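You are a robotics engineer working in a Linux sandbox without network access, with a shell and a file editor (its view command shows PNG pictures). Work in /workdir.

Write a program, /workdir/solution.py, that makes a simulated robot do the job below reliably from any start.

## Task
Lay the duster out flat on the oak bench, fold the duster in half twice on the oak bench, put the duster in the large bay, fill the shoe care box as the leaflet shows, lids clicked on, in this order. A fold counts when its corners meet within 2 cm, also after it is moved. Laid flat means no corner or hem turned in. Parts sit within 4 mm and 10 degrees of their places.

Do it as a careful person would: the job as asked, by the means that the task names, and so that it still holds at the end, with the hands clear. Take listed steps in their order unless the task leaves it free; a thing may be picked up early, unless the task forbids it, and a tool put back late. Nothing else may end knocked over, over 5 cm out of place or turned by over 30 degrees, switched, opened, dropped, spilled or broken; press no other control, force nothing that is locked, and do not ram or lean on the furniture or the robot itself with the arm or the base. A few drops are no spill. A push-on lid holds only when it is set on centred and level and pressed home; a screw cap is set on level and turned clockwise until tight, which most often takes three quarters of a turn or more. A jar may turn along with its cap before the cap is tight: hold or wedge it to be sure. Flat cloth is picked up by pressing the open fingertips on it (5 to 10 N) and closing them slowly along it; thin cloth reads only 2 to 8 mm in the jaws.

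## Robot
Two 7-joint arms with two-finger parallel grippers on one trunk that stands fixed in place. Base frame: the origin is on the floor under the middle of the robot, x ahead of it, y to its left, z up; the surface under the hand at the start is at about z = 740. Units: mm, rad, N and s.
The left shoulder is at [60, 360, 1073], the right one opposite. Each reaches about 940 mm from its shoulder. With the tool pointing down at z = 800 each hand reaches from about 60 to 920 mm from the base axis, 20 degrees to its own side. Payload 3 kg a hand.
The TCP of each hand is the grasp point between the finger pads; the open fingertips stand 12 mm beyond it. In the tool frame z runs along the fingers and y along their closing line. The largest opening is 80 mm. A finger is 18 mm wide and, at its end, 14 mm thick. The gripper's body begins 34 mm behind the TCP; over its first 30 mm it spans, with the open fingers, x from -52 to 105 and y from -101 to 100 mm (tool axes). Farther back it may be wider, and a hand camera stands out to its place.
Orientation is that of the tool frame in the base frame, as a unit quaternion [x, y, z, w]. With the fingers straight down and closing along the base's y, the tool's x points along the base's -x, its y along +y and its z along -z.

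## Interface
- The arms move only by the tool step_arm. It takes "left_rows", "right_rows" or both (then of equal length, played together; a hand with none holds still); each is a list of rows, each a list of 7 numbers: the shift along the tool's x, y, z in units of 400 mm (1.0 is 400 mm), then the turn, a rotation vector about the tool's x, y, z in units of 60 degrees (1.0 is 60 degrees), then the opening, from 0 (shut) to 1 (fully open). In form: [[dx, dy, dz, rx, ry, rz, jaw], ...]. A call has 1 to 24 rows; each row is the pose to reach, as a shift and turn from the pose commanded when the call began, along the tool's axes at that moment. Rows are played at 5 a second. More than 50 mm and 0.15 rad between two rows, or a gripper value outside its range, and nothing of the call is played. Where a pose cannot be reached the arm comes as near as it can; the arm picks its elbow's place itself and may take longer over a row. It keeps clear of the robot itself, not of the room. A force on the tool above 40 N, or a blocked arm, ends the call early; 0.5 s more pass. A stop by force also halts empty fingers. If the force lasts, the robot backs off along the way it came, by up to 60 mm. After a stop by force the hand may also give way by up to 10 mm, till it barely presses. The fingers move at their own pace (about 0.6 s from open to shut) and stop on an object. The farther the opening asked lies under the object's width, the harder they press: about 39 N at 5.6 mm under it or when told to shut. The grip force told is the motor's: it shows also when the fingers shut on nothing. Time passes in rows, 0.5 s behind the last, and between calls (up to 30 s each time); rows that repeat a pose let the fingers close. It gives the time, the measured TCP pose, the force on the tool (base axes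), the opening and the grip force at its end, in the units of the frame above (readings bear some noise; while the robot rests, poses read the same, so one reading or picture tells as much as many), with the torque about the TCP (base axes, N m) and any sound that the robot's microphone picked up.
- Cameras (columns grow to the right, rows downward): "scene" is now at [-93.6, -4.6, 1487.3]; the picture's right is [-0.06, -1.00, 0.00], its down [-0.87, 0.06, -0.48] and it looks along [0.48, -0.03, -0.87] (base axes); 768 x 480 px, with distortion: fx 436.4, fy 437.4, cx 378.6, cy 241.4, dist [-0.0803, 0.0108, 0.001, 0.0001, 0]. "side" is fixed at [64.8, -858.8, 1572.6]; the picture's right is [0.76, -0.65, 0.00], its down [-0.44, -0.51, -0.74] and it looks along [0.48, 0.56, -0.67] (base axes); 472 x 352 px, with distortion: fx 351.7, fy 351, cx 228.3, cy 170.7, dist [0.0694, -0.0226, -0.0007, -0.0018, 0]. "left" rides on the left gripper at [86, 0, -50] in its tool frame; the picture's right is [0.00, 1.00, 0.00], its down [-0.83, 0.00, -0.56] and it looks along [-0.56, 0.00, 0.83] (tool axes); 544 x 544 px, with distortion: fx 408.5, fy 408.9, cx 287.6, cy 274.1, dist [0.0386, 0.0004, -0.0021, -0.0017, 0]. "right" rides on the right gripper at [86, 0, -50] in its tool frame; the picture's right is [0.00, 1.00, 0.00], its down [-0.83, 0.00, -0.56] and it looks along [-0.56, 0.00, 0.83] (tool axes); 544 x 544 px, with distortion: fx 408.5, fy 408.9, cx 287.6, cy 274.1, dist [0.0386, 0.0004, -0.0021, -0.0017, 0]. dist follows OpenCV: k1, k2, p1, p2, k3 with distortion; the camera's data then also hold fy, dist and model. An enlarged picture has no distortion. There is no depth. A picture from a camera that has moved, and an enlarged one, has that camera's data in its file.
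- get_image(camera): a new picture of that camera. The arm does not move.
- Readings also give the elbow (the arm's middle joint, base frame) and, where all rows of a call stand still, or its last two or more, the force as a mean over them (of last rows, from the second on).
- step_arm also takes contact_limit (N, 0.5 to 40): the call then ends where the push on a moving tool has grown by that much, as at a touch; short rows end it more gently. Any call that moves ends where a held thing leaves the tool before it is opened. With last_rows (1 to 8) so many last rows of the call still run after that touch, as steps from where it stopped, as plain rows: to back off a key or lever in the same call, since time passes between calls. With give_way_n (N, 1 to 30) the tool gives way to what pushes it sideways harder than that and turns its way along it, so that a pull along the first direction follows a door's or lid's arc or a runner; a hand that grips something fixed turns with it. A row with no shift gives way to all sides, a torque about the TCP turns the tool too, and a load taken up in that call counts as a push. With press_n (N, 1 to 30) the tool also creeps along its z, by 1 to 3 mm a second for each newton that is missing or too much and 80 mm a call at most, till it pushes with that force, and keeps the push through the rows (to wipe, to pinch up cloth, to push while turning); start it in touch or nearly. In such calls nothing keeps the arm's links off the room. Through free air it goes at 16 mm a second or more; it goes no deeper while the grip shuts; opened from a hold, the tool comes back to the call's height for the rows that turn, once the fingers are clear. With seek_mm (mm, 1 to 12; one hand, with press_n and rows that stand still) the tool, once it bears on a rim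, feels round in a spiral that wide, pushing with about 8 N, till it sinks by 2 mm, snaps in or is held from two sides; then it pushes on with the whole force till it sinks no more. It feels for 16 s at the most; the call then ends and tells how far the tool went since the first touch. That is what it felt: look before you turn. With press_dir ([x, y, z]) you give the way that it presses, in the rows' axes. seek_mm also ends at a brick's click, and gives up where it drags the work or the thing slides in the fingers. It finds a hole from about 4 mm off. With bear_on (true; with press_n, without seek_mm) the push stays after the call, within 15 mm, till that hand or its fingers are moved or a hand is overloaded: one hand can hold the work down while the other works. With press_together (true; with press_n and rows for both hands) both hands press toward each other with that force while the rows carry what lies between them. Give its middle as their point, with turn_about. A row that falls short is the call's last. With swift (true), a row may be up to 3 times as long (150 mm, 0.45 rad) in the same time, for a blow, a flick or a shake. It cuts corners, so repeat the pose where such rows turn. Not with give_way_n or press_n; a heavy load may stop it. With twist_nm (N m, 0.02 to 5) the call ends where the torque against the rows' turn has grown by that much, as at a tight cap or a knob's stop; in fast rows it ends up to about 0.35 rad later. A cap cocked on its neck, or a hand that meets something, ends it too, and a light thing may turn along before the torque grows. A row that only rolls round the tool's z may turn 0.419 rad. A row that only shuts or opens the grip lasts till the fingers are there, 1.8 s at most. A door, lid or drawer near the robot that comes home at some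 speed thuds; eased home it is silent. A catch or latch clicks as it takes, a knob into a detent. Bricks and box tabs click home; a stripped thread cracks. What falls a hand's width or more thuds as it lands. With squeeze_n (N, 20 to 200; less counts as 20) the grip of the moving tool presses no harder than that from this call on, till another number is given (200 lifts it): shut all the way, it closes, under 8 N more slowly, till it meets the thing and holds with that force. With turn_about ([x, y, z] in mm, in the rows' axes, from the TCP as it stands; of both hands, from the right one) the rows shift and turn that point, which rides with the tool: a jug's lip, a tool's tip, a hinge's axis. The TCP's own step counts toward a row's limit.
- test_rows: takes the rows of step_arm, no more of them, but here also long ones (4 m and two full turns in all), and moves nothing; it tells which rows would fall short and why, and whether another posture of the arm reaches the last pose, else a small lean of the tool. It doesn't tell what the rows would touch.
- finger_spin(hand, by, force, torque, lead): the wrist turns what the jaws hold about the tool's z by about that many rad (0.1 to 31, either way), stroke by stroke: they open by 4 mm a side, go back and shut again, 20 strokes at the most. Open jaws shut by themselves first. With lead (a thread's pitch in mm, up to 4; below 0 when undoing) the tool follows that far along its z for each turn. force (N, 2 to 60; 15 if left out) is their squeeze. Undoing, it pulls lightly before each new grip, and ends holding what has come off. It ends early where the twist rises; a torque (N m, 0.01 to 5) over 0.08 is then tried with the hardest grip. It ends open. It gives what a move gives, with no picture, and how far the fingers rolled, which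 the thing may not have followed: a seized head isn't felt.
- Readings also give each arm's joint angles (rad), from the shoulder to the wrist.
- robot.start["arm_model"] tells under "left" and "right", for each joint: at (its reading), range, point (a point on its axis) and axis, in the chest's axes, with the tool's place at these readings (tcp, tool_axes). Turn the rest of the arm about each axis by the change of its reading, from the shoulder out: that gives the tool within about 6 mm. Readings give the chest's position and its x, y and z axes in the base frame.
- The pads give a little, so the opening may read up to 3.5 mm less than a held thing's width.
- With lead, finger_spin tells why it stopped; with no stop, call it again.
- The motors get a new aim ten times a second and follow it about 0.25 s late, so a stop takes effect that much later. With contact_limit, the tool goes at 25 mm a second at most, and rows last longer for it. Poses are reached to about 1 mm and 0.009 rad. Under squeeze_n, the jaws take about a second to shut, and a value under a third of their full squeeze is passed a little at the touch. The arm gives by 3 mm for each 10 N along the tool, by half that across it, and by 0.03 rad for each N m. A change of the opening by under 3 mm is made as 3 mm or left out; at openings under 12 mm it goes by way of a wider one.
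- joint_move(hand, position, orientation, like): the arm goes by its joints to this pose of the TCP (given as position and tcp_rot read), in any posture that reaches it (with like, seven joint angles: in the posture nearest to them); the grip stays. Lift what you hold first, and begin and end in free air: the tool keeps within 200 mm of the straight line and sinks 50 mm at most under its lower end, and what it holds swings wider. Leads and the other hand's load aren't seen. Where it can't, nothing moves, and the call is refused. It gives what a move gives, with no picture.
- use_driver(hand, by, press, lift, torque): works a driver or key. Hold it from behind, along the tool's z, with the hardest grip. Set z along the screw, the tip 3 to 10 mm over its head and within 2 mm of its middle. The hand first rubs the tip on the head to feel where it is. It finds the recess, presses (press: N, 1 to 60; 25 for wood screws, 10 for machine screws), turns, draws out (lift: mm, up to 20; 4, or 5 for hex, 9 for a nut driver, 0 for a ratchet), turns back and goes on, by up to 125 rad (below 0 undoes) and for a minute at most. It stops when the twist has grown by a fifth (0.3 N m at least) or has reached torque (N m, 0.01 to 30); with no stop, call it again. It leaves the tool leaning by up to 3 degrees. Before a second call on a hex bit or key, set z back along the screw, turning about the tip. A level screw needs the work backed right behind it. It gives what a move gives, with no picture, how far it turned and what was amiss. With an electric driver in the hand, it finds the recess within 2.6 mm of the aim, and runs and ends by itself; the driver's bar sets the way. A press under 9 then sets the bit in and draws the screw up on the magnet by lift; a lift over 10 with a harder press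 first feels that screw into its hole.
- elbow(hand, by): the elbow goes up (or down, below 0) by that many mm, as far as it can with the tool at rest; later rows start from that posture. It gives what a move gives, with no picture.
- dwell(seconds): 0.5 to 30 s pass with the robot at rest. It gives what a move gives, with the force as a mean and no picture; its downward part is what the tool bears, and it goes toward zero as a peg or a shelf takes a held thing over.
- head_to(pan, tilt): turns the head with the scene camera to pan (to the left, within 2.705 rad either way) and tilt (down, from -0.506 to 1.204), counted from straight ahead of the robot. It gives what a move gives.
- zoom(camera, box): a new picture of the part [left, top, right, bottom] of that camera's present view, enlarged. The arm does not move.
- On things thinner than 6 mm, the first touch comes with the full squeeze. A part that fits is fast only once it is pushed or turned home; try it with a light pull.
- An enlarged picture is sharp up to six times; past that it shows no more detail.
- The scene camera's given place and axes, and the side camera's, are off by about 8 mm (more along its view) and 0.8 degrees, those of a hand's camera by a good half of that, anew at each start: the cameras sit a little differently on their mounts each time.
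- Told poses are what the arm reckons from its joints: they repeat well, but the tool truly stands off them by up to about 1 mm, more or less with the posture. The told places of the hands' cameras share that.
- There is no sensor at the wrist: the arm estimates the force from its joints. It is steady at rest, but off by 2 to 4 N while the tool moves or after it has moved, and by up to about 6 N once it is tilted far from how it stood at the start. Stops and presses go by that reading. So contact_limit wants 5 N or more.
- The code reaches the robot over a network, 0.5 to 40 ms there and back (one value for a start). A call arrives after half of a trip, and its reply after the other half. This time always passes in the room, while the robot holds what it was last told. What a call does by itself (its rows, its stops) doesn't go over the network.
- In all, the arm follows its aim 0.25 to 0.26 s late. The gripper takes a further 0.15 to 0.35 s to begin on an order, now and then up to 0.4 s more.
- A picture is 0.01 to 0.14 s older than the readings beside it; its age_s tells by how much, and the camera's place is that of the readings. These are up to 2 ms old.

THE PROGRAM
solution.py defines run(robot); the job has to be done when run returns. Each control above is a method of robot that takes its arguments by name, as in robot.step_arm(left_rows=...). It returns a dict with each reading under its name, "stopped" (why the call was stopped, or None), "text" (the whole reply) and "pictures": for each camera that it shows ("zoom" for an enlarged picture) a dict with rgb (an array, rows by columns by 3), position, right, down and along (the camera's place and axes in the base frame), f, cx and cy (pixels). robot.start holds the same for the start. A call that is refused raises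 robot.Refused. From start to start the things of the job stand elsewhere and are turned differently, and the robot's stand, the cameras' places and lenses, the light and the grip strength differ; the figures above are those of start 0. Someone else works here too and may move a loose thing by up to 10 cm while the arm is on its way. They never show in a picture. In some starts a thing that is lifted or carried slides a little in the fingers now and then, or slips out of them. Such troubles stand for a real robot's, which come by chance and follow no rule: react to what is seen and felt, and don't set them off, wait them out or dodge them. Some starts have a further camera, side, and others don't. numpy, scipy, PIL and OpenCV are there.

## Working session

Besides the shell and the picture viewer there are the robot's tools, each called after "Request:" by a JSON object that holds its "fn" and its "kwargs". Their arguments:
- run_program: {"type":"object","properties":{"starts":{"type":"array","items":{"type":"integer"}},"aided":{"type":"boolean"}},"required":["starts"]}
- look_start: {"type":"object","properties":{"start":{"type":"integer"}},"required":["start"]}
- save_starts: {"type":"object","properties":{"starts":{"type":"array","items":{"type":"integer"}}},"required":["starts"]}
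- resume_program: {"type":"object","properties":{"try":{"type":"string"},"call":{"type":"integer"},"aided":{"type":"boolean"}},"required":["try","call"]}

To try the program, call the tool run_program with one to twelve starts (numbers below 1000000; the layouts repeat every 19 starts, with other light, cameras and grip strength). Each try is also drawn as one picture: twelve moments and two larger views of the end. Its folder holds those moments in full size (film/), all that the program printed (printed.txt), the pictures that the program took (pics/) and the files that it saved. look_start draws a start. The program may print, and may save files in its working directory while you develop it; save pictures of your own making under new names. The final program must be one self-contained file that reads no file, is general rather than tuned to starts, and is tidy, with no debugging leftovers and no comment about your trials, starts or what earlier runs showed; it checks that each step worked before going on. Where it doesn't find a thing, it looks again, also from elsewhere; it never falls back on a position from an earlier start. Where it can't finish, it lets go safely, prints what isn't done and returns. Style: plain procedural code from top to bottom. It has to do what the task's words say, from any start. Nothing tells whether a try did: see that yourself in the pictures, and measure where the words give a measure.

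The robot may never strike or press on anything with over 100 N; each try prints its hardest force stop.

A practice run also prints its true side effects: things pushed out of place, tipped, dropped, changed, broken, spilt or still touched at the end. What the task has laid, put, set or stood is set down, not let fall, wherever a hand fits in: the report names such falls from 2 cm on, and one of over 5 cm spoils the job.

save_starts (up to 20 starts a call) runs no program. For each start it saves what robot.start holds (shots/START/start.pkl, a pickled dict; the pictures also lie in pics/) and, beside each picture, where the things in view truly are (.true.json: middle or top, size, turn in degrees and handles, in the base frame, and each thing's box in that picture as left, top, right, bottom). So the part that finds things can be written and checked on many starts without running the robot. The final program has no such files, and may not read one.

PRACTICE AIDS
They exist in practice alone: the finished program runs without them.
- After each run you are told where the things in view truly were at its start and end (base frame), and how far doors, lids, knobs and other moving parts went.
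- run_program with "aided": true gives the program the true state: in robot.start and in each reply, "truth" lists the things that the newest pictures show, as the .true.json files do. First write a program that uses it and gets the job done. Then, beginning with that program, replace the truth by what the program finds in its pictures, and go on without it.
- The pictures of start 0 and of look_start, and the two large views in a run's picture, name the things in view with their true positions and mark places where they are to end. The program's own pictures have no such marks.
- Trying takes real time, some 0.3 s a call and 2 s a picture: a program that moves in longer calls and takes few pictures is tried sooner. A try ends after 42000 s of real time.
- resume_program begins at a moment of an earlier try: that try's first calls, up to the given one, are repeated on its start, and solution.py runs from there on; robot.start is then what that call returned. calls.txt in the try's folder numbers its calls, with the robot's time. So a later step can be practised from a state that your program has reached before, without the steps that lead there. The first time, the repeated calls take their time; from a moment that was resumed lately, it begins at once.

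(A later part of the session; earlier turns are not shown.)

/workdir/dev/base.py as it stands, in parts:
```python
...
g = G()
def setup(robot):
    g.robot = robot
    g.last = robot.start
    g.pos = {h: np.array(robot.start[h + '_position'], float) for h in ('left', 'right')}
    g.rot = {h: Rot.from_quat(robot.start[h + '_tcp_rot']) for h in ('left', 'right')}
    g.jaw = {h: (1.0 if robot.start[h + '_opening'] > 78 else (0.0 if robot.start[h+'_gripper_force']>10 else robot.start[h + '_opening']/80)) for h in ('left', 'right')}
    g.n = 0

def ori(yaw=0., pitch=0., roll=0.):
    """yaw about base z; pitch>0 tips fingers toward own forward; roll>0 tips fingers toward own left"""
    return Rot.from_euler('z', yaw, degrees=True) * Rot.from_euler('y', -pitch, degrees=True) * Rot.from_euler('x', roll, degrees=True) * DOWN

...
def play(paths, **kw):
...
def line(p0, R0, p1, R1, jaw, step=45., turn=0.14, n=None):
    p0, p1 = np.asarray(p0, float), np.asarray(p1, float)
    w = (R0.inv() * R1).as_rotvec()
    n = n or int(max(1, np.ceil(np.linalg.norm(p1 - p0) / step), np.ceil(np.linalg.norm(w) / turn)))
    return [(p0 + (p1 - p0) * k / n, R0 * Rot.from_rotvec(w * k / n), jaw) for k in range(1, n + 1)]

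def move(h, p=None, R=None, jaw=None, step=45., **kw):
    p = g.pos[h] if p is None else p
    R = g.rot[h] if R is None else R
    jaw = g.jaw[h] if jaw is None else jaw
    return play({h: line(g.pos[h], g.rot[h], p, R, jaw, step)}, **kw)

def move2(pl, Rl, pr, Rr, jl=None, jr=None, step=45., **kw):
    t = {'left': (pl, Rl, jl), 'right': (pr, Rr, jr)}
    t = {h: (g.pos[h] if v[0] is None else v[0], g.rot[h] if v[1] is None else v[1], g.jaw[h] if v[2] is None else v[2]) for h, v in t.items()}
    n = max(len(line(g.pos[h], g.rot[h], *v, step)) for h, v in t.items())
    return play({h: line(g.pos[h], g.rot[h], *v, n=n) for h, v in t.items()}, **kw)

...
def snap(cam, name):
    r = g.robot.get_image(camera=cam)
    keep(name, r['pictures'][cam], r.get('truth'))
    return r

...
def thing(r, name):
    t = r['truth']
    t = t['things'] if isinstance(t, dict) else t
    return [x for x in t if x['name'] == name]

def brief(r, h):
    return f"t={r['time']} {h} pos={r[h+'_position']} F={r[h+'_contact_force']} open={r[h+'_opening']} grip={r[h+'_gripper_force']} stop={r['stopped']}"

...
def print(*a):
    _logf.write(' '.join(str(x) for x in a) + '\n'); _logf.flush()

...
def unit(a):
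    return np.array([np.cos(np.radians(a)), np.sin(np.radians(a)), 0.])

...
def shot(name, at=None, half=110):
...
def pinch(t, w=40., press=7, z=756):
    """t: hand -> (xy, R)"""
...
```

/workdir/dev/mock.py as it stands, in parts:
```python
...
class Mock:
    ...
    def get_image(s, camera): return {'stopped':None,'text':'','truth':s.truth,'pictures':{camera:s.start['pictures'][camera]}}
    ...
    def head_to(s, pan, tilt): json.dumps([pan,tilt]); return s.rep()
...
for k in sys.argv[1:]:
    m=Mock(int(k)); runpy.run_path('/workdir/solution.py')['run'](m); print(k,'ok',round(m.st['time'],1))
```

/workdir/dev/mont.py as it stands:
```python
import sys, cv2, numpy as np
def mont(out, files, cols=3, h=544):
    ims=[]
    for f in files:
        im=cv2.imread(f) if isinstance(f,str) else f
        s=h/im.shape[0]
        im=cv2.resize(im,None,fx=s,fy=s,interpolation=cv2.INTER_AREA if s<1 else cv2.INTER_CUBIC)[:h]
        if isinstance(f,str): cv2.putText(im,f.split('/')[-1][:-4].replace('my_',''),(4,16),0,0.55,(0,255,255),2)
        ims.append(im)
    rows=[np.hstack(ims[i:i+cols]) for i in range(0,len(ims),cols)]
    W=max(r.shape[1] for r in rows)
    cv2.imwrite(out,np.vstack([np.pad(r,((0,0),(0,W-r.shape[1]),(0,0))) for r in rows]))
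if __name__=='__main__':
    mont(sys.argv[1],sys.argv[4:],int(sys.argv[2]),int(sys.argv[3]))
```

Request:
{"fn": "run_program", "kwargs": {"starts": [0,4,5,6,7,8], "aided": true}}

```text
start 0: the program ran to its end; ended at 34 s after 26 calls; force stops 0; side effects: none; picture: runs/006_start0/film.png
truly, at the start (base frame, mm): duster middle [439.0, -38.0, 758.0], its own corners [[504.0, -127.0, 757.0], [449.0, -74.0, 741.0], [364.0, -21.0, 741.0], [402.0, -136.0, 746.0]], 27% lying open; oak bench top [645.0, -62.0, 740.0], turned -90.0 degrees; large bay top [488.0, -406.0, 748.0], turned -96.0 degrees; shoe care box middle [550.0, -412.0, 758.0], turned -96.0 degrees; polish tin middle [471.0, 247.0, 755.0], turned -94.0 degrees; polish tin middle [482.0, 397.0, 755.0], turned -94.0 degrees; polish tin middle [476.0, 322.0, 755.0], turned -94.0 degrees; polish dauber middle [692.0, 326.0, 790.0], turned -94.0 degrees; polish dauber middle [697.0, 386.0, 790.0], turned -94.0 degrees; shining brush middle [631.0, 270.0, 763.0], turned -94.0 degrees; polish lid middle [561.0, 316.0, 750.0], turned -94.0 degrees; polish lid middle [555.0, 241.0, 750.0], turned -94.0 degrees; polish lid middle [567.0, 390.0, 750.0], turned -94.0 degrees; polish tray middle [576.0, 315.0, 756.0], turned -94.0 degrees; shoe care leaflet middle [775.0, -62.0, 873.0], turned -90.0 degrees
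truly, at the end (base frame, mm): duster middle [407.0, -39.0, 743.0], its own corners [[258.0, -168.0, 741.0], [462.0, -169.0, 741.0], [503.0, 111.0, 741.0], [266.0, 98.0, 741.0]], 84% lying open; oak bench top [645.0, -62.0, 740.0], turned -90.0 degrees; large bay top [488.0, -406.0, 748.0], turned -96.0 degrees; shoe care box middle [550.0, -412.0, 758.0], turned -96.0 degrees; polish tin middle [471.0, 247.0, 755.0], turned -94.0 degrees; polish tin middle [482.0, 397.0, 755.0], turned -94.0 degrees; polish tin middle [476.0, 322.0, 755.0], turned -94.0 degrees; polish dauber middle [692.0, 326.0, 790.0], turned -94.0 degrees; polish dauber middle [697.0, 386.0, 790.0], turned -94.0 degrees; shining brush middle [631.0, 270.0, 763.0], turned -94.0 degrees; polish lid middle [561.0, 316.0, 750.0], turned -94.0 degrees; polish lid middle [555.0, 241.0, 750.0], turned -94.0 degrees; polish lid middle [567.0, 390.0, 750.0], turned -94.0 degrees; polish tray middle [576.0, 315.0, 756.0], turned -94.0 degrees; yellow t-shirt middle [742.0, 549.0, 772.0], its own corners (two of the hem, then the upper outer ends) [[821.0, 553.0, 741.0], [749.0, 545.0, 741.0], [693.0, 648.0, 741.0], [796.0, 472.0, 741.0]], the middle of its top edge [658.0, 572.0, 745.0], 20% lying open

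start 4: the program ran to its end; ended at 40 s after 26 calls; force stops 0; side effects: none; picture: runs/006_start4/film.png
truly, at the start (base frame, mm): duster middle [489.0, 12.0, 758.0], its own corners [[554.0, -77.0, 757.0], [499.0, -24.0, 741.0], [414.0, 29.0, 741.0], [452.0, -86.0, 746.0]], 27% lying open; oak bench top [695.0, -12.0, 740.0], turned -90.0 degrees; large bay top [537.0, -342.0, 748.0], turned -97.0 degrees; shoe care box middle [599.0, -350.0, 758.0], turned -97.0 degrees; polish tin middle [510.0, 244.0, 755.0], turned -90.0 degrees; polish tin middle [510.0, 394.0, 755.0], turned -90.0 degrees; polish tin middle [510.0, 319.0, 755.0], turned -90.0 degrees; polish dauber middle [725.0, 339.0, 790.0], turned -90.0 degrees; polish dauber middle [725.0, 399.0, 790.0], turned -90.0 degrees; shining brush middle [668.0, 279.0, 763.0], turned -90.0 degrees; polish lid middle [595.0, 319.0, 750.0], turned -90.0 degrees; polish lid middle [595.0, 244.0, 750.0], turned -90.0 degrees; polish lid middle [595.0, 394.0, 750.0], turned -90.0 degrees; polish tray middle [610.0, 319.0, 756.0], turned -90.0 degrees; shoe care leaflet middle [825.0, -12.0, 873.0], turned -90.0 degrees
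truly, at the end (base frame, mm): duster middle [487.0, 6.0, 743.0], its own corners [[641.0, 126.0, 751.0], [419.0, 155.0, 741.0], [385.0, -139.0, 741.0], [617.0, -125.0, 741.0]], 84% lying open; oak bench top [695.0, -12.0, 740.0], turned -90.0 degrees; large bay top [537.0, -342.0, 748.0], turned -97.0 degrees; shoe care box middle [599.0, -350.0, 758.0], turned -97.0 degrees; polish tin middle [510.0, 244.0, 755.0], turned -90.0 degrees; polish tin middle [510.0, 394.0, 755.0], turned -90.0 degrees; polish tin middle [510.0, 319.0, 755.0], turned -90.0 degrees; polish dauber middle [725.0, 339.0, 790.0], turned -90.0 degrees; polish dauber middle [725.0, 399.0, 790.0], turned -90.0 degrees; shining brush middle [668.0, 279.0, 763.0], turned -90.0 degrees; polish lid middle [595.0, 319.0, 750.0], turned -90.0 degrees; polish lid middle [595.0, 244.0, 750.0], turned -90.0 degrees; polish lid middle [595.0, 394.0, 750.0], turned -90.0 degrees; polish tray middle [610.0, 319.0, 756.0], turned -90.0 degrees

start 5: the program ran to its end; ended at 40 s after 26 calls; force stops 0; side effects: none; picture: runs/006_start5/film.png
truly, at the start (base frame, mm): duster middle [489.0, 62.0, 758.0], its own corners [[554.0, -27.0, 757.0], [499.0, 26.0, 741.0], [414.0, 79.0, 741.0], [452.0, -36.0, 746.0]], 27% lying open; oak bench top [695.0, 38.0, 740.0], turned -90.0 degrees; large bay top [540.0, -303.0, 748.0], turned -97.0 degrees; shoe care box middle [602.0, -311.0, 758.0], turned -97.0 degrees; polish tin middle [507.0, 316.0, 755.0], turned -95.0 degrees; polish tin middle [520.0, 466.0, 755.0], turned -95.0 degrees; polish tin middle [513.0, 391.0, 755.0], turned -95.0 degrees; polish dauber middle [729.0, 392.0, 790.0], turned -95.0 degrees; polish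 dauber middle [734.0, 452.0, 790.0], turned -95.0 degrees; shining brush middle [667.0, 338.0, 763.0], turned -95.0 degrees; polish lid middle [598.0, 384.0, 750.0], turned -95.0 degrees; polish lid middle [591.0, 309.0, 750.0], turned -95.0 degrees; polish lid middle [605.0, 458.0, 750.0], turned -95.0 degrees; polish tray middle [613.0, 382.0, 756.0], turned -95.0 degrees; shoe care leaflet middle [825.0, 38.0, 873.0], turned -90.0 degrees
truly, at the end (base frame, mm): duster middle [563.0, 88.0, 750.0], its own corners [[607.0, 187.0, 764.0], [576.0, 198.0, 746.0], [378.0, 57.0, 746.0], [628.0, -85.0, 741.0]], 61% lying open; oak bench top [695.0, 38.0, 740.0], turned -90.0 degrees; large bay top [540.0, -303.0, 748.0], turned -97.0 degrees; shoe care box middle [602.0, -311.0, 758.0], turned -97.0 degrees; polish tin middle [507.0, 316.0, 755.0], turned -95.0 degrees; polish tin middle [520.0, 466.0, 755.0], turned -95.0 degrees; polish tin middle [513.0, 391.0, 755.0], turned -95.0 degrees; polish dauber middle [729.0, 392.0, 790.0], turned -95.0 degrees; polish dauber middle [734.0, 452.0, 790.0], turned -95.0 degrees; shining brush middle [667.0, 338.0, 763.0], turned -95.0 degrees; polish lid middle [598.0, 384.0, 750.0], turned -95.0 degrees; polish lid middle [591.0, 309.0, 750.0], turned -95.0 degrees; polish lid middle [605.0, 458.0, 750.0], turned -95.0 degrees; polish tray middle [613.0, 382.0, 756.0], turned -95.0 degrees

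start 6: the program ran to its end; ended at 37 s after 26 calls; force stops 0; side effects: none; picture: runs/006_start6/film.png
truly, at the start (base frame, mm): duster middle [439.0, 12.0, 758.0], its own corners [[504.0, -77.0, 757.0], [449.0, -24.0, 741.0], [364.0, 29.0, 741.0], [402.0, -86.0, 746.0]], 27% lying open; oak bench top [645.0, -12.0, 740.0], turned -90.0 degrees; large bay top [481.0, -314.0, 748.0], turned -121.0 degrees; shoe care box middle [535.0, -346.0, 758.0], turned -121.0 degrees; polish tin middle [474.0, 269.0, 755.0], turned -90.0 degrees; polish tin middle [473.0, 419.0, 755.0], turned -90.0 degrees; polish tin middle [473.0, 344.0, 755.0], turned -90.0 degrees; polish dauber middle [688.0, 366.0, 790.0], turned -90.0 degrees; polish dauber middle [688.0, 426.0, 790.0], turned -90.0 degrees; shining brush middle [632.0, 305.0, 763.0], turned -90.0 degrees; polish lid middle [558.0, 344.0, 750.0], turned -90.0 degrees; polish lid middle [559.0, 269.0, 750.0], turned -90.0 degrees; polish lid middle [558.0, 419.0, 750.0], turned -90.0 degrees; polish tray middle [573.0, 345.0, 756.0], turned -90.0 degrees; shoe care leaflet middle [775.0, -12.0, 873.0], turned -90.0 degrees
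truly, at the end (base frame, mm): duster middle [452.0, -105.0, 754.0], its own corners [[283.0, -107.0, 769.0], [491.0, -95.0, 751.0], [456.0, -28.0, 744.0], [545.0, -156.0, 746.0]], 29% lying open; oak bench top [645.0, -12.0, 740.0], turned -90.0 degrees; large bay top [481.0, -314.0, 748.0], turned -121.0 degrees; shoe care box middle [535.0, -346.0, 758.0], turned -121.0 degrees; polish tin middle [474.0, 269.0, 755.0], turned -90.0 degrees; polish tin middle [473.0, 419.0, 755.0], turned -90.0 degrees; polish tin middle [473.0, 344.0, 755.0], turned -90.0 degrees; polish dauber middle [688.0, 366.0, 790.0], turned -90.0 degrees; polish dauber middle [688.0, 426.0, 790.0], turned -90.0 degrees; shining brush middle [632.0, 305.0, 763.0], turned -90.0 degrees; polish lid middle [558.0, 344.0, 750.0], turned -90.0 degrees; polish lid middle [559.0, 269.0, 750.0], turned -90.0 degrees; polish lid middle [558.0, 419.0, 750.0], turned -90.0 degrees; polish tray middle [573.0, 345.0, 756.0], turned -90.0 degrees

start 7: the program ran to its end; ended at 40 s after 26 calls; force stops 0; side effects: none; picture: runs/006_start7/film.png
truly, at the start (base frame, mm): duster middle [439.0, -38.0, 758.0], its own corners [[504.0, -127.0, 757.0], [449.0, -74.0, 741.0], [364.0, -21.0, 741.0], [402.0, -136.0, 746.0]], 27% lying open; oak bench top [645.0, -62.0, 740.0], turned -90.0 degrees; large bay top [466.0, -317.0, 748.0], turned -117.0 degrees; shoe care box middle [522.0, -345.0, 758.0], turned -117.0 degrees; polish tin middle [493.0, 231.0, 755.0], turned -91.0 degrees; polish tin middle [494.0, 381.0, 755.0], turned -91.0 degrees; polish tin middle [493.0, 306.0, 755.0], turned -91.0 degrees; polish dauber middle [709.0, 324.0, 790.0], turned -91.0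 degrees; polish dauber middle [709.0, 384.0, 790.0], turned -91.0 degrees; shining brush middle [651.0, 264.0, 763.0], turned -91.0 degrees; polish lid middle [578.0, 305.0, 750.0], turned -91.0 degrees; polish lid middle [578.0, 230.0, 750.0], turned -91.0 degrees; polish lid middle [579.0, 380.0, 750.0], turned -91.0 degrees; polish tray middle [593.0, 305.0, 756.0], turned -91.0 degrees; shoe care leaflet middle [781.0, -58.0, 873.0], turned -90.0 degrees
truly, at the end (base frame, mm): duster middle [392.0, -31.0, 742.0], its own corners [[250.0, -170.0, 741.0], [460.0, -161.0, 741.0], [481.0, 121.0, 741.0], [250.0, 100.0, 745.0]], 85% lying open; oak bench top [645.0, -62.0, 740.0], turned -90.0 degrees; large bay top [466.0, -317.0, 748.0], turned -117.0 degrees; shoe care box middle [522.0, -345.0, 758.0], turned -117.0 degrees; polish tin middle [493.0, 231.0, 755.0], turned -91.0 degrees; polish tin middle [494.0, 381.0, 755.0], turned -91.0 degrees; polish tin middle [493.0, 306.0, 755.0], turned -91.0 degrees; polish dauber middle [709.0, 324.0, 790.0], turned -91.0 degrees; polish dauber middle [709.0, 384.0, 790.0], turned -91.0 degrees; shining brush middle [651.0, 264.0, 763.0], turned -91.0 degrees; polish lid middle [578.0, 305.0, 750.0], turned -91.0 degrees; polish lid middle [578.0, 230.0, 750.0], turned -91.0 degrees; polish lid middle [579.0, 380.0, 750.0], turned -91.0 degrees; polish tray middle [593.0, 305.0, 756.0], turned -91.0 degrees; yellow t-shirt middle [742.0, 549.0, 772.0], its own corners (two of the hem, then the upper outer ends) [[821.0, 553.0, 741.0], [749.0, 545.0, 741.0], [693.0, 648.0, 741.0], [796.0, 472.0, 741.0]], the middle of its top edge [658.0, 572.0, 745.0], 20% lying open

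start 8: the program ran to its end; ended at 35 s after 26 calls; force stops 0; side effects: none; picture: runs/006_start8/film.png
truly, at the start (base frame, mm): duster middle [439.0, -38.0, 758.0], its own corners [[504.0, -127.0, 757.0], [449.0, -74.0, 741.0], [364.0, -21.0, 741.0], [402.0, -136.0, 746.0]], 27% lying open; oak bench top [645.0, -62.0, 740.0], turned -90.0 degrees; large bay top [444.0, -378.0, 748.0], turned -102.0 degrees; shoe care box middle [505.0, -391.0, 758.0], turned -102.0 degrees; polish tin middle [467.0, 229.0, 755.0], turned -94.0 degrees; polish tin middle [478.0, 378.0, 755.0], turned -94.0 degrees; polish tin middle [473.0, 304.0, 755.0], turned -94.0 degrees; polish dauber middle [689.0, 307.0, 790.0], turned -94.0 degrees; polish dauber middle [693.0, 367.0, 790.0], turned -94.0 degrees; shining brush middle [627.0, 252.0, 763.0], turned -94.0 degrees; polish lid middle [558.0, 297.0, 750.0], turned -94.0 degrees; polish lid middle [552.0, 222.0, 750.0], turned -94.0 degrees; polish lid middle [563.0, 372.0, 750.0], turned -94.0 degrees; polish tray middle [573.0, 296.0, 756.0], turned -94.0 degrees; shoe care leaflet middle [775.0, -62.0, 873.0], turned -90.0 degrees
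truly, at the end (base frame, mm): duster middle [439.0, -38.0, 744.0], its own corners [[589.0, 79.0, 755.0], [398.0, 94.0, 741.0], [336.0, -183.0, 741.0], [562.0, -176.0, 742.0]], 80% lying open; oak bench top [645.0, -62.0, 740.0], turned -90.0 degrees; large bay top [444.0, -378.0, 748.0], turned -102.0 degrees; shoe care box middle [505.0, -391.0, 758.0], turned -102.0 degrees; polish tin middle [467.0, 229.0, 755.0], turned -94.0 degrees; polish tin middle [478.0, 378.0, 755.0], turned -94.0 degrees; polish tin middle [473.0, 304.0, 755.0], turned -94.0 degrees; polish dauber middle [689.0, 307.0, 790.0], turned -94.0 degrees; polish dauber middle [693.0, 367.0, 790.0], turned -94.0 degrees; shining brush middle [627.0, 252.0, 763.0], turned -94.0 degrees; polish lid middle [558.0, 297.0, 750.0], turned -94.0 degrees; polish lid middle [552.0, 222.0, 750.0], turned -94.0 degrees; polish lid middle [563.0, 372.0, 750.0], turned -94.0 degrees; polish tray middle [573.0, 296.0, 756.0], turned -94.0 degrees; yellow t-shirt middle [742.0, 549.0, 772.0], its own corners (two of the hem, then the upper outer ends) [[821.0, 553.0, 741.0], [749.0, 545.0, 741.0], [693.0, 648.0, 741.0], [796.0, 472.0, 741.0]], the middle of its top edge [658.0, 572.0, 745.0], 20% lying open
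```

```bash
cd /workdir; for s in 0 4 5 6; do echo == $s; grep -v resync runs/006_start$s/log.txt | cut -c1-260; done; python3 dev/mont.py tmp/a.png 4 280 $(for s in 0 4 5 7 8; do echo runs/006_start$s/my_p{3,4,5,6}.png; done)
```

```text
== 0
/workdir/runs/006_start0
pinch t=9.3 left pos=[401.3, -122.7, 754.1] F=[1.1, 0.8, 7.1] open=2.0 grip=39.0 stop=None
p1 t 9.3 real 62 [[508.0, -127.0, 755.0], [450.0, -77.0, 741.0], [364.0, -21.0, 741.0], [405.0, -122.0, 767.0]] 0.28 790.0
p2 t 12.7 real 113 [[500.0, -115.0, 745.0], [450.0, -77.0, 741.0], [361.0, 34.0, 741.0], [396.0, 79.0, 852.0]] 0.25 852.0
pinch t=18.4 right pos=[488.8, -105.9, 756.7] F=[-0.7, -1.2, 7.2] open=1.6 grip=38.8 stop=None
p3 t 18.4 real 198 [[482.0, -113.0, 753.0], [469.0, -85.0, 741.0], [362.0, 33.0, 741.0], [396.0, 79.0, 852.0]] 0.26 852.0
{'left': (8.0, -135.0), 'right': (53.0, -45.0)}
t=23.7 left pos=[595.2, 88.6, 1069.6] F=[1.4, -0.3, -1.1] open=2.0 grip=39.5 stop=None t=23.7 right pos=[596.7, -163.0, 1066.8] F=[2.6, -1.2, -1.2] open=1.6 grip=39.2 stop=None
p4 t 23.7 real 286 [[589.0, -155.0, 1063.0], [563.0, -141.0, 784.0], [603.0, 147.0, 808.0], [592.0, 86.0, 1082.0]] 0.12 1082.0
p5 t 28.2 real 355 [[282.0, -158.0, 760.0], [464.0, -168.0, 741.0], [506.0, 113.0, 741.0], [287.0, 85.0, 777.0]] 0.81 777.0
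p6 t 34.2 real 392 [[258.0, -168.0, 741.0], [462.0, -169.0, 741.0], [503.0, 111.0, 741.0], [266.0, 98.0, 741.0]] 0.84 761.0
== 4
/workdir/runs/006_start4
pinch t=12.5 left pos=[542.7, -69.0, 755.5] F=[-2.5, 2.2, 7.7] open=1.9 grip=40.4 stop=None
p1 t 12.5 real 80 [[542.0, -71.0, 761.0], [513.0, -38.0, 741.0], [414.0, 29.0, 741.0], [443.0, -89.0, 743.0]] 0.29 787.0
p2 t 16.0 real 130 [[543.0, 132.0, 843.0], [532.0, -5.0, 741.0], [413.0, 26.0, 741.0], [534.0, -62.0, 741.0]] 0.35 843.0
pinch t=24.0 right pos=[532.6, -46.2, 753.6] F=[-1.7, 2.3, 8.4] open=2.4 grip=40.3 stop=None
p3 t 24.0 real 225 [[542.0, 132.0, 843.0], [535.0, -23.0, 740.0], [414.0, 16.0, 741.0], [533.0, -47.0, 741.0]] 0.36 843.0
{'left': (-127.0, -45.0), 'right': (8.0, 45.0)}
t=28.4 left pos=[399.2, 133.1, 1068.4] F=[-0.7, -18.1, -0.5] open=1.9 grip=40.9 stop=None t=28.4 right pos=[398.7, -108.1, 1070.9] F=[-1.5, 15.7, -2.5] open=2.4 grip=40.8 stop=None
p4 t 28.4 real 293 [[402.0, 131.0, 1074.0], [433.0, 124.0, 791.0], [372.0, -162.0, 808.0], [399.0, -108.0, 1058.0]] 0.12 1074.0
p5 t 33.0 real 352 [[606.0, 133.0, 771.0], [418.0, 155.0, 741.0], [385.0, -139.0, 741.0], [605.0, -111.0, 753.0]] 0.78 771.0
p6 t 40.1 real 409 [[641.0, 126.0, 751.0], [419.0, 155.0, 741.0], [385.0, -139.0, 741.0], [617.0, -125.0, 741.0]] 0.84 768.0
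== 5
/workdir/runs/006_start5
pinch t=9.1 right pos=[450.6, -20.8, 753.8] F=[-0.8, -1.2, 7.0] open=1.9 grip=45.1 stop=None
p1 t 9.1 real 64 [[558.0, -26.0, 755.0], [500.0, 24.0, 741.0], [414.0, 79.0, 741.0], [457.0, -20.0, 766.0]] 0.28 790.0
p2 t 12.4 real 108 [[535.0, -11.0, 777.0], [485.0, -24.0, 741.0], [370.0, -6.0, 741.0], [389.0, -184.0, 850.0]] 0.49 850.0
pinch t=24.8 left pos=[524.5, -3.1, 754.8] F=[-1.1, -0.4, 7.2] open=4.6 grip=11.5 stop=None
p3 t 24.8 real 271 [[524.0, -6.0, 740.0], [480.0, -21.0, 748.0], [372.0, -8.0, 741.0], [389.0, -184.0, 850.0]] 0.45 850.0
{'right': (8.0, 45.0), 'left': (-127.0, -45.0)}
t=29.6 left pos=[399.8, 186.9, 1068.3] F=[-0.7, -1.4, 0.1] open=4.6 grip=11.3 stop=None t=29.6 right pos=[400.4, -62.7, 1067.1] F=[-0.4, -0.8, 0.2] open=1.9 grip=45.2 stop=None
p4 t 29.6 real 348 [[401.0, 187.0, 1053.0], [431.0, 190.0, 1018.0], [368.0, 40.0, 837.0], [405.0, -58.0, 1079.0]] 0.22 1087.0
p5 t 34.2 real 427 [[605.0, 188.0, 748.0], [580.0, 203.0, 745.0], [378.0, 58.0, 745.0], [610.0, -61.0, 774.0]] 0.56 788.0
p6 t 39.5 real 468 [[607.0, 187.0, 764.0], [576.0, 198.0, 746.0], [378.0, 57.0, 746.0], [628.0, -85.0, 741.0]] 0.61 790.0
== 6
/workdir/runs/006_start6
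pinch t=8.9 right pos=[493.1, -68.4, 755.5] F=[-1.8, 0.1, 8.2] open=1.8 grip=34.2 stop=None
p1 t 8.9 real 62 [[492.0, -69.0, 760.0], [461.0, -36.0, 741.0], [364.0, 29.0, 741.0], [393.0, -89.0, 742.0]] 0.29 788.0
p2 t 12.6 real 113 [[459.0, -305.0, 843.0], [451.0, -171.0, 741.0], [409.0, 25.0, 741.0], [285.0, -188.0, 741.0]] 0.59 843.0
  NOTE 15.5 ['left hand out of reach, approached as far as the arm can: row 12 (row 12: the arm would meet the other arm; short by 35.0 mm and 0.017 rad)']
pinch t=19.5 left pos=[283.4, -176.1, 754.1] F=[0.5, -1.8, 6.7] open=0.0 grip=25.9 stop=None
p3 t 19.5 real 201 [[459.0, -305.0, 843.0], [451.0, -171.0, 741.0], [409.0, 25.0, 741.0], [280.0, -178.0, 740.0]] 0.6 843.0
{'right': (53.0, -45.0), 'left': (8.0, -135.0)}
t=25.7 left pos=[595.9, 136.1, 1068.1] F=[1.9, -1.1, -0.4] open=0.0 grip=26.5 stop=None t=25.7 right pos=[594.0, -112.5, 1067.1] F=[0.1, -0.6, -0.8] open=1.8 grip=34.6 stop=None
p4 t 25.7 real 287 [[592.0, -111.0, 1072.0], [560.0, -127.0, 803.0], [520.0, -31.0, 747.0], [670.0, -98.0, 796.0]] 0.13 1072.0
p5 t 30.3 real 350 [[288.0, -113.0, 766.0], [491.0, -95.0, 753.0], [456.0, -29.0, 745.0], [544.0, -156.0, 746.0]] 0.29 785.0
p6 t 36.8 real 391 [[283.0, -107.0, 769.0], [491.0, -95.0, 751.0], [456.0, -28.0, 744.0], [545.0, -156.0, 746.0]] 0.29 781.0
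```

View /workdir/tmp/a.png

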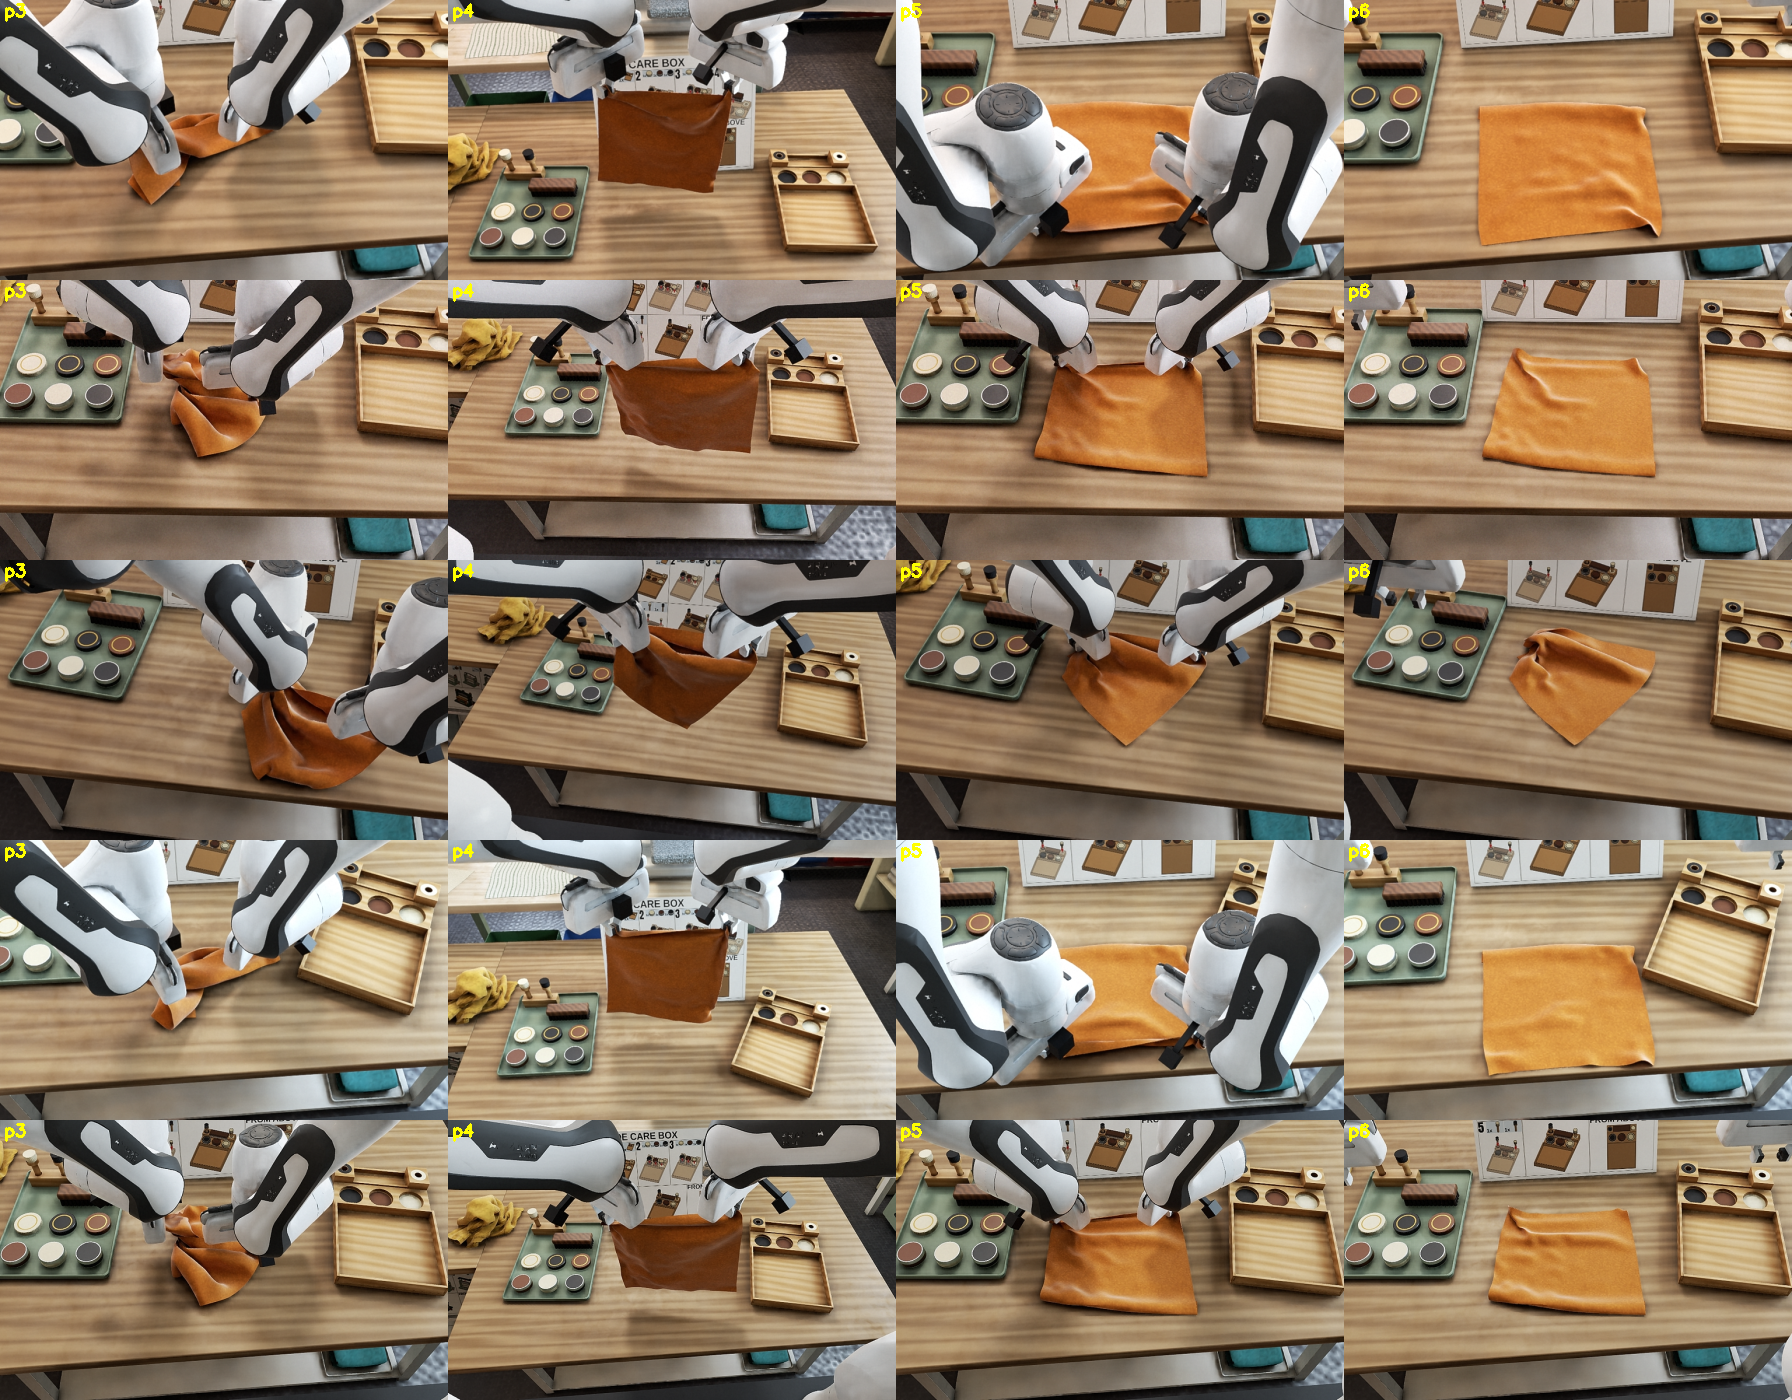

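```bash
cd /workdir; cat >> dev/base.py <<'E'

def startno():
    import os, re
    m = re.search(r'start(\d+)', os.getcwd())
    return int(m.group(1)) if m else int(os.environ.get('MOCK', 0))

def look(h, P, name, dist=330, yaw=0., pitch=-34.):
    R = ori(yaw, pitch)
    p = np.asarray(P) - R.apply([-0.56, 0, 0.83]) * dist - R.apply([86, 0, -50])
    move(h, p, R)
    return snap(h, name)
def park():
    move2([450,330,1000],ori(),[450,-380,1000],ori())
E
sed -i 's/    m=Mock(int(k));/    os.environ["MOCK"]=k; m=Mock(int(k)%19);/' dev/mock.py
cat > dev/e5.py <<'E'
def run(robot):
    setup(robot); g.t0=time.time()
    V = {0:0,4:1,5:2,6:3,13:4,17:5}[startno()]
    B = np.array(thing(robot.start,'oak bench')[0]['top'])
    c = np.array(thing(robot.start,'duster')[0]['own_corners'])
    g.focus = np.array([B[0]-225, B[1]+24, 760]); cy = B[1]+24
    robot.head_to(pan=float(np.arctan2(cy, g.focus[0]+90)), tilt=0.9)
    park()
    g.scene = robot.get_image(camera='scene')['pictures']['scene']
    shot('p0'); look('left', g.focus, 'h0')
    P = c[3] - 14*unit(-82)
    move('left', [P[0],P[1],900], ori(8))
    pinch({'left':(P, ori(8))})
    move('left', g.pos['left']+[0,0,70], step=35)
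    move('left', [c[0][0]-110,c[0][1]+210,840], ori(-60), step=35)
    c = shot('p2'); look('right', c[0], 'h2', dist=200, yaw=53, pitch=-25)
    P = c[0] - 14*unit(-37)
    pinch({'right':(P, ori(53))})
    x0 = B[0]-10
    move2(g.pos['left']+[0,0,150],None,g.pos['right']+[0,0,150],None,step=40)
    move2([x0-60,cy+110,1060],ori(-135),[x0-60,cy-110,1060],ori(-45),step=40)
    r=move2([x0-60,cy+145,1060],None,[x0-60,cy-145,1060],None,step=10,contact_limit=6); print(brief(r,'left'),brief(r,'right'))
    hw=(g.pos['left'][1]-g.pos['right'][1])/2-2
    move2([x0,cy+hw,1060],None,[x0,cy-hw,1060],None,step=15)
    shot('p4', [x0,cy,900], 150)
    way = [(x0-30,1035,2),(x0-110,995,3),(x0-230,900,5),(B[0]-335,775,5),(B[0]-355,755,2)]
    paths={}
    for h,s in (('left',1),('right',-1)):
        p=g.pos[h]; paths[h]=[]
        for x,z,n in way:
            q=np.array([x,cy+s*hw,z]); paths[h]+=line(p,g.rot[h],q,g.rot[h],0,n=n); p=q
    play(paths)
    move2(None,None,None,None,0.5,0.5)
    move2(g.pos['left']+[0,0,60],None,g.pos['right']+[0,0,60],None)
    park()
    c=shot('p6'); look('right', g.focus, 'h6', dist=400)
    park()
    # fold 1
    N={'left':c[3],'right':c[0]}; F={'left':c[2],'right':c[1]}
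    u=(F['left']+F['right']-N['left']-N['right']); u[2]=0; u/=np.linalg.norm(u); a=np.degrees(np.arctan2(u[1],u[0])); s_=np.array([-u[1],u[0],0])
    S={'left':1,'right':-1}
    ia,ib,yaw,w,p0,p1=[(10,10,135,40,0,0),(8,14,90,40,0,0),(0,14,90,50,0,0),(12,8,0,40,15,-35),(14,14,45,40,0,0),(14,14,90,30,0,0)][V]
    Y={h:a-S[h]*yaw if yaw!=135 else a+S[h]*45 for h in S}
    G_={h:N[h]+ia*u-S[h]*ib*s_ for h in S}
    T={h:F[h]-ia*u*0-S[h]*ib*s_ for h in S}
    move2([*G_['left'][:2],880],ori(Y['left'],p0),[*G_['right'][:2],880],ori(Y['right'],p0))
    pinch({h:(G_[h],ori(Y[h],p0)) for h in S}, w=w)
    snap('right','g1')
    paths={h:[] for h in S}
    for h in S:
        for t in np.linspace(0,1,19)[1:]:
            p=G_[h]+(T[h]-G_[h])*t; p[2]=755+7*t+105*np.sin(np.pi*t)**0.9 if t<1 else 762
            paths[h].append((p,ori(Y[h],p0+(p1-p0)*t),0))
    play(paths)
    shot('f1'); snap('right','g2')
    move2(None,None,None,None,0.4,0.4)
    move2(g.pos['left']+[0,0,70],None,g.pos['right']+[0,0,70],None)
    park()
    c=shot('f2'); print('ERR1', c[3]-c[2], c[0]-c[1]); look('right', g.focus+[60,0,0], 'h7', dist=400)
    # fold 2
    Lm=(c[2]+c[3])/2-68*u; Rm=(c[0]+c[1])/2-68*u
    ia,w=[(8,40),(14,40),(4,50),(8,50),(14,50),(0,50)][V]
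    G_=Lm-ia*s_; T=Rm
    move('right',[*G_[:2],880],ori(a))
    pinch({'right':(G_,ori(a))}, w=w, z=758)
    snap('right','g3')
    path=[]
    for t in np.linspace(0,1,19)[1:]:
        p=G_+(T-G_)*t; p[2]=757+12*t+105*np.sin(np.pi*t)**0.9 if t<1 else 769
        path.append((p,ori(a),0))
    play({'right':path})
    shot('f3'); snap('right','g4')
    move('right',jaw=0.4); move('right',g.pos['right']+[0,0,70])
    park()
    c=shot('f4'); print('ERR2', c[3]-c[0], c[2]-c[1], c[0]-c[1],c[3]-c[2]); look('right', g.focus+[60,-60,0], 'h8', dist=300)
E
cat dev/base.py dev/e5.py > solution.py; python3 dev/mock.py 0 4 5 6 13 17
```

```text
0 ok 76.4
4 ok 76.6
5 ok 77.6
6 ok 74.4
13 ok 76.4
17 ok 76.4
```

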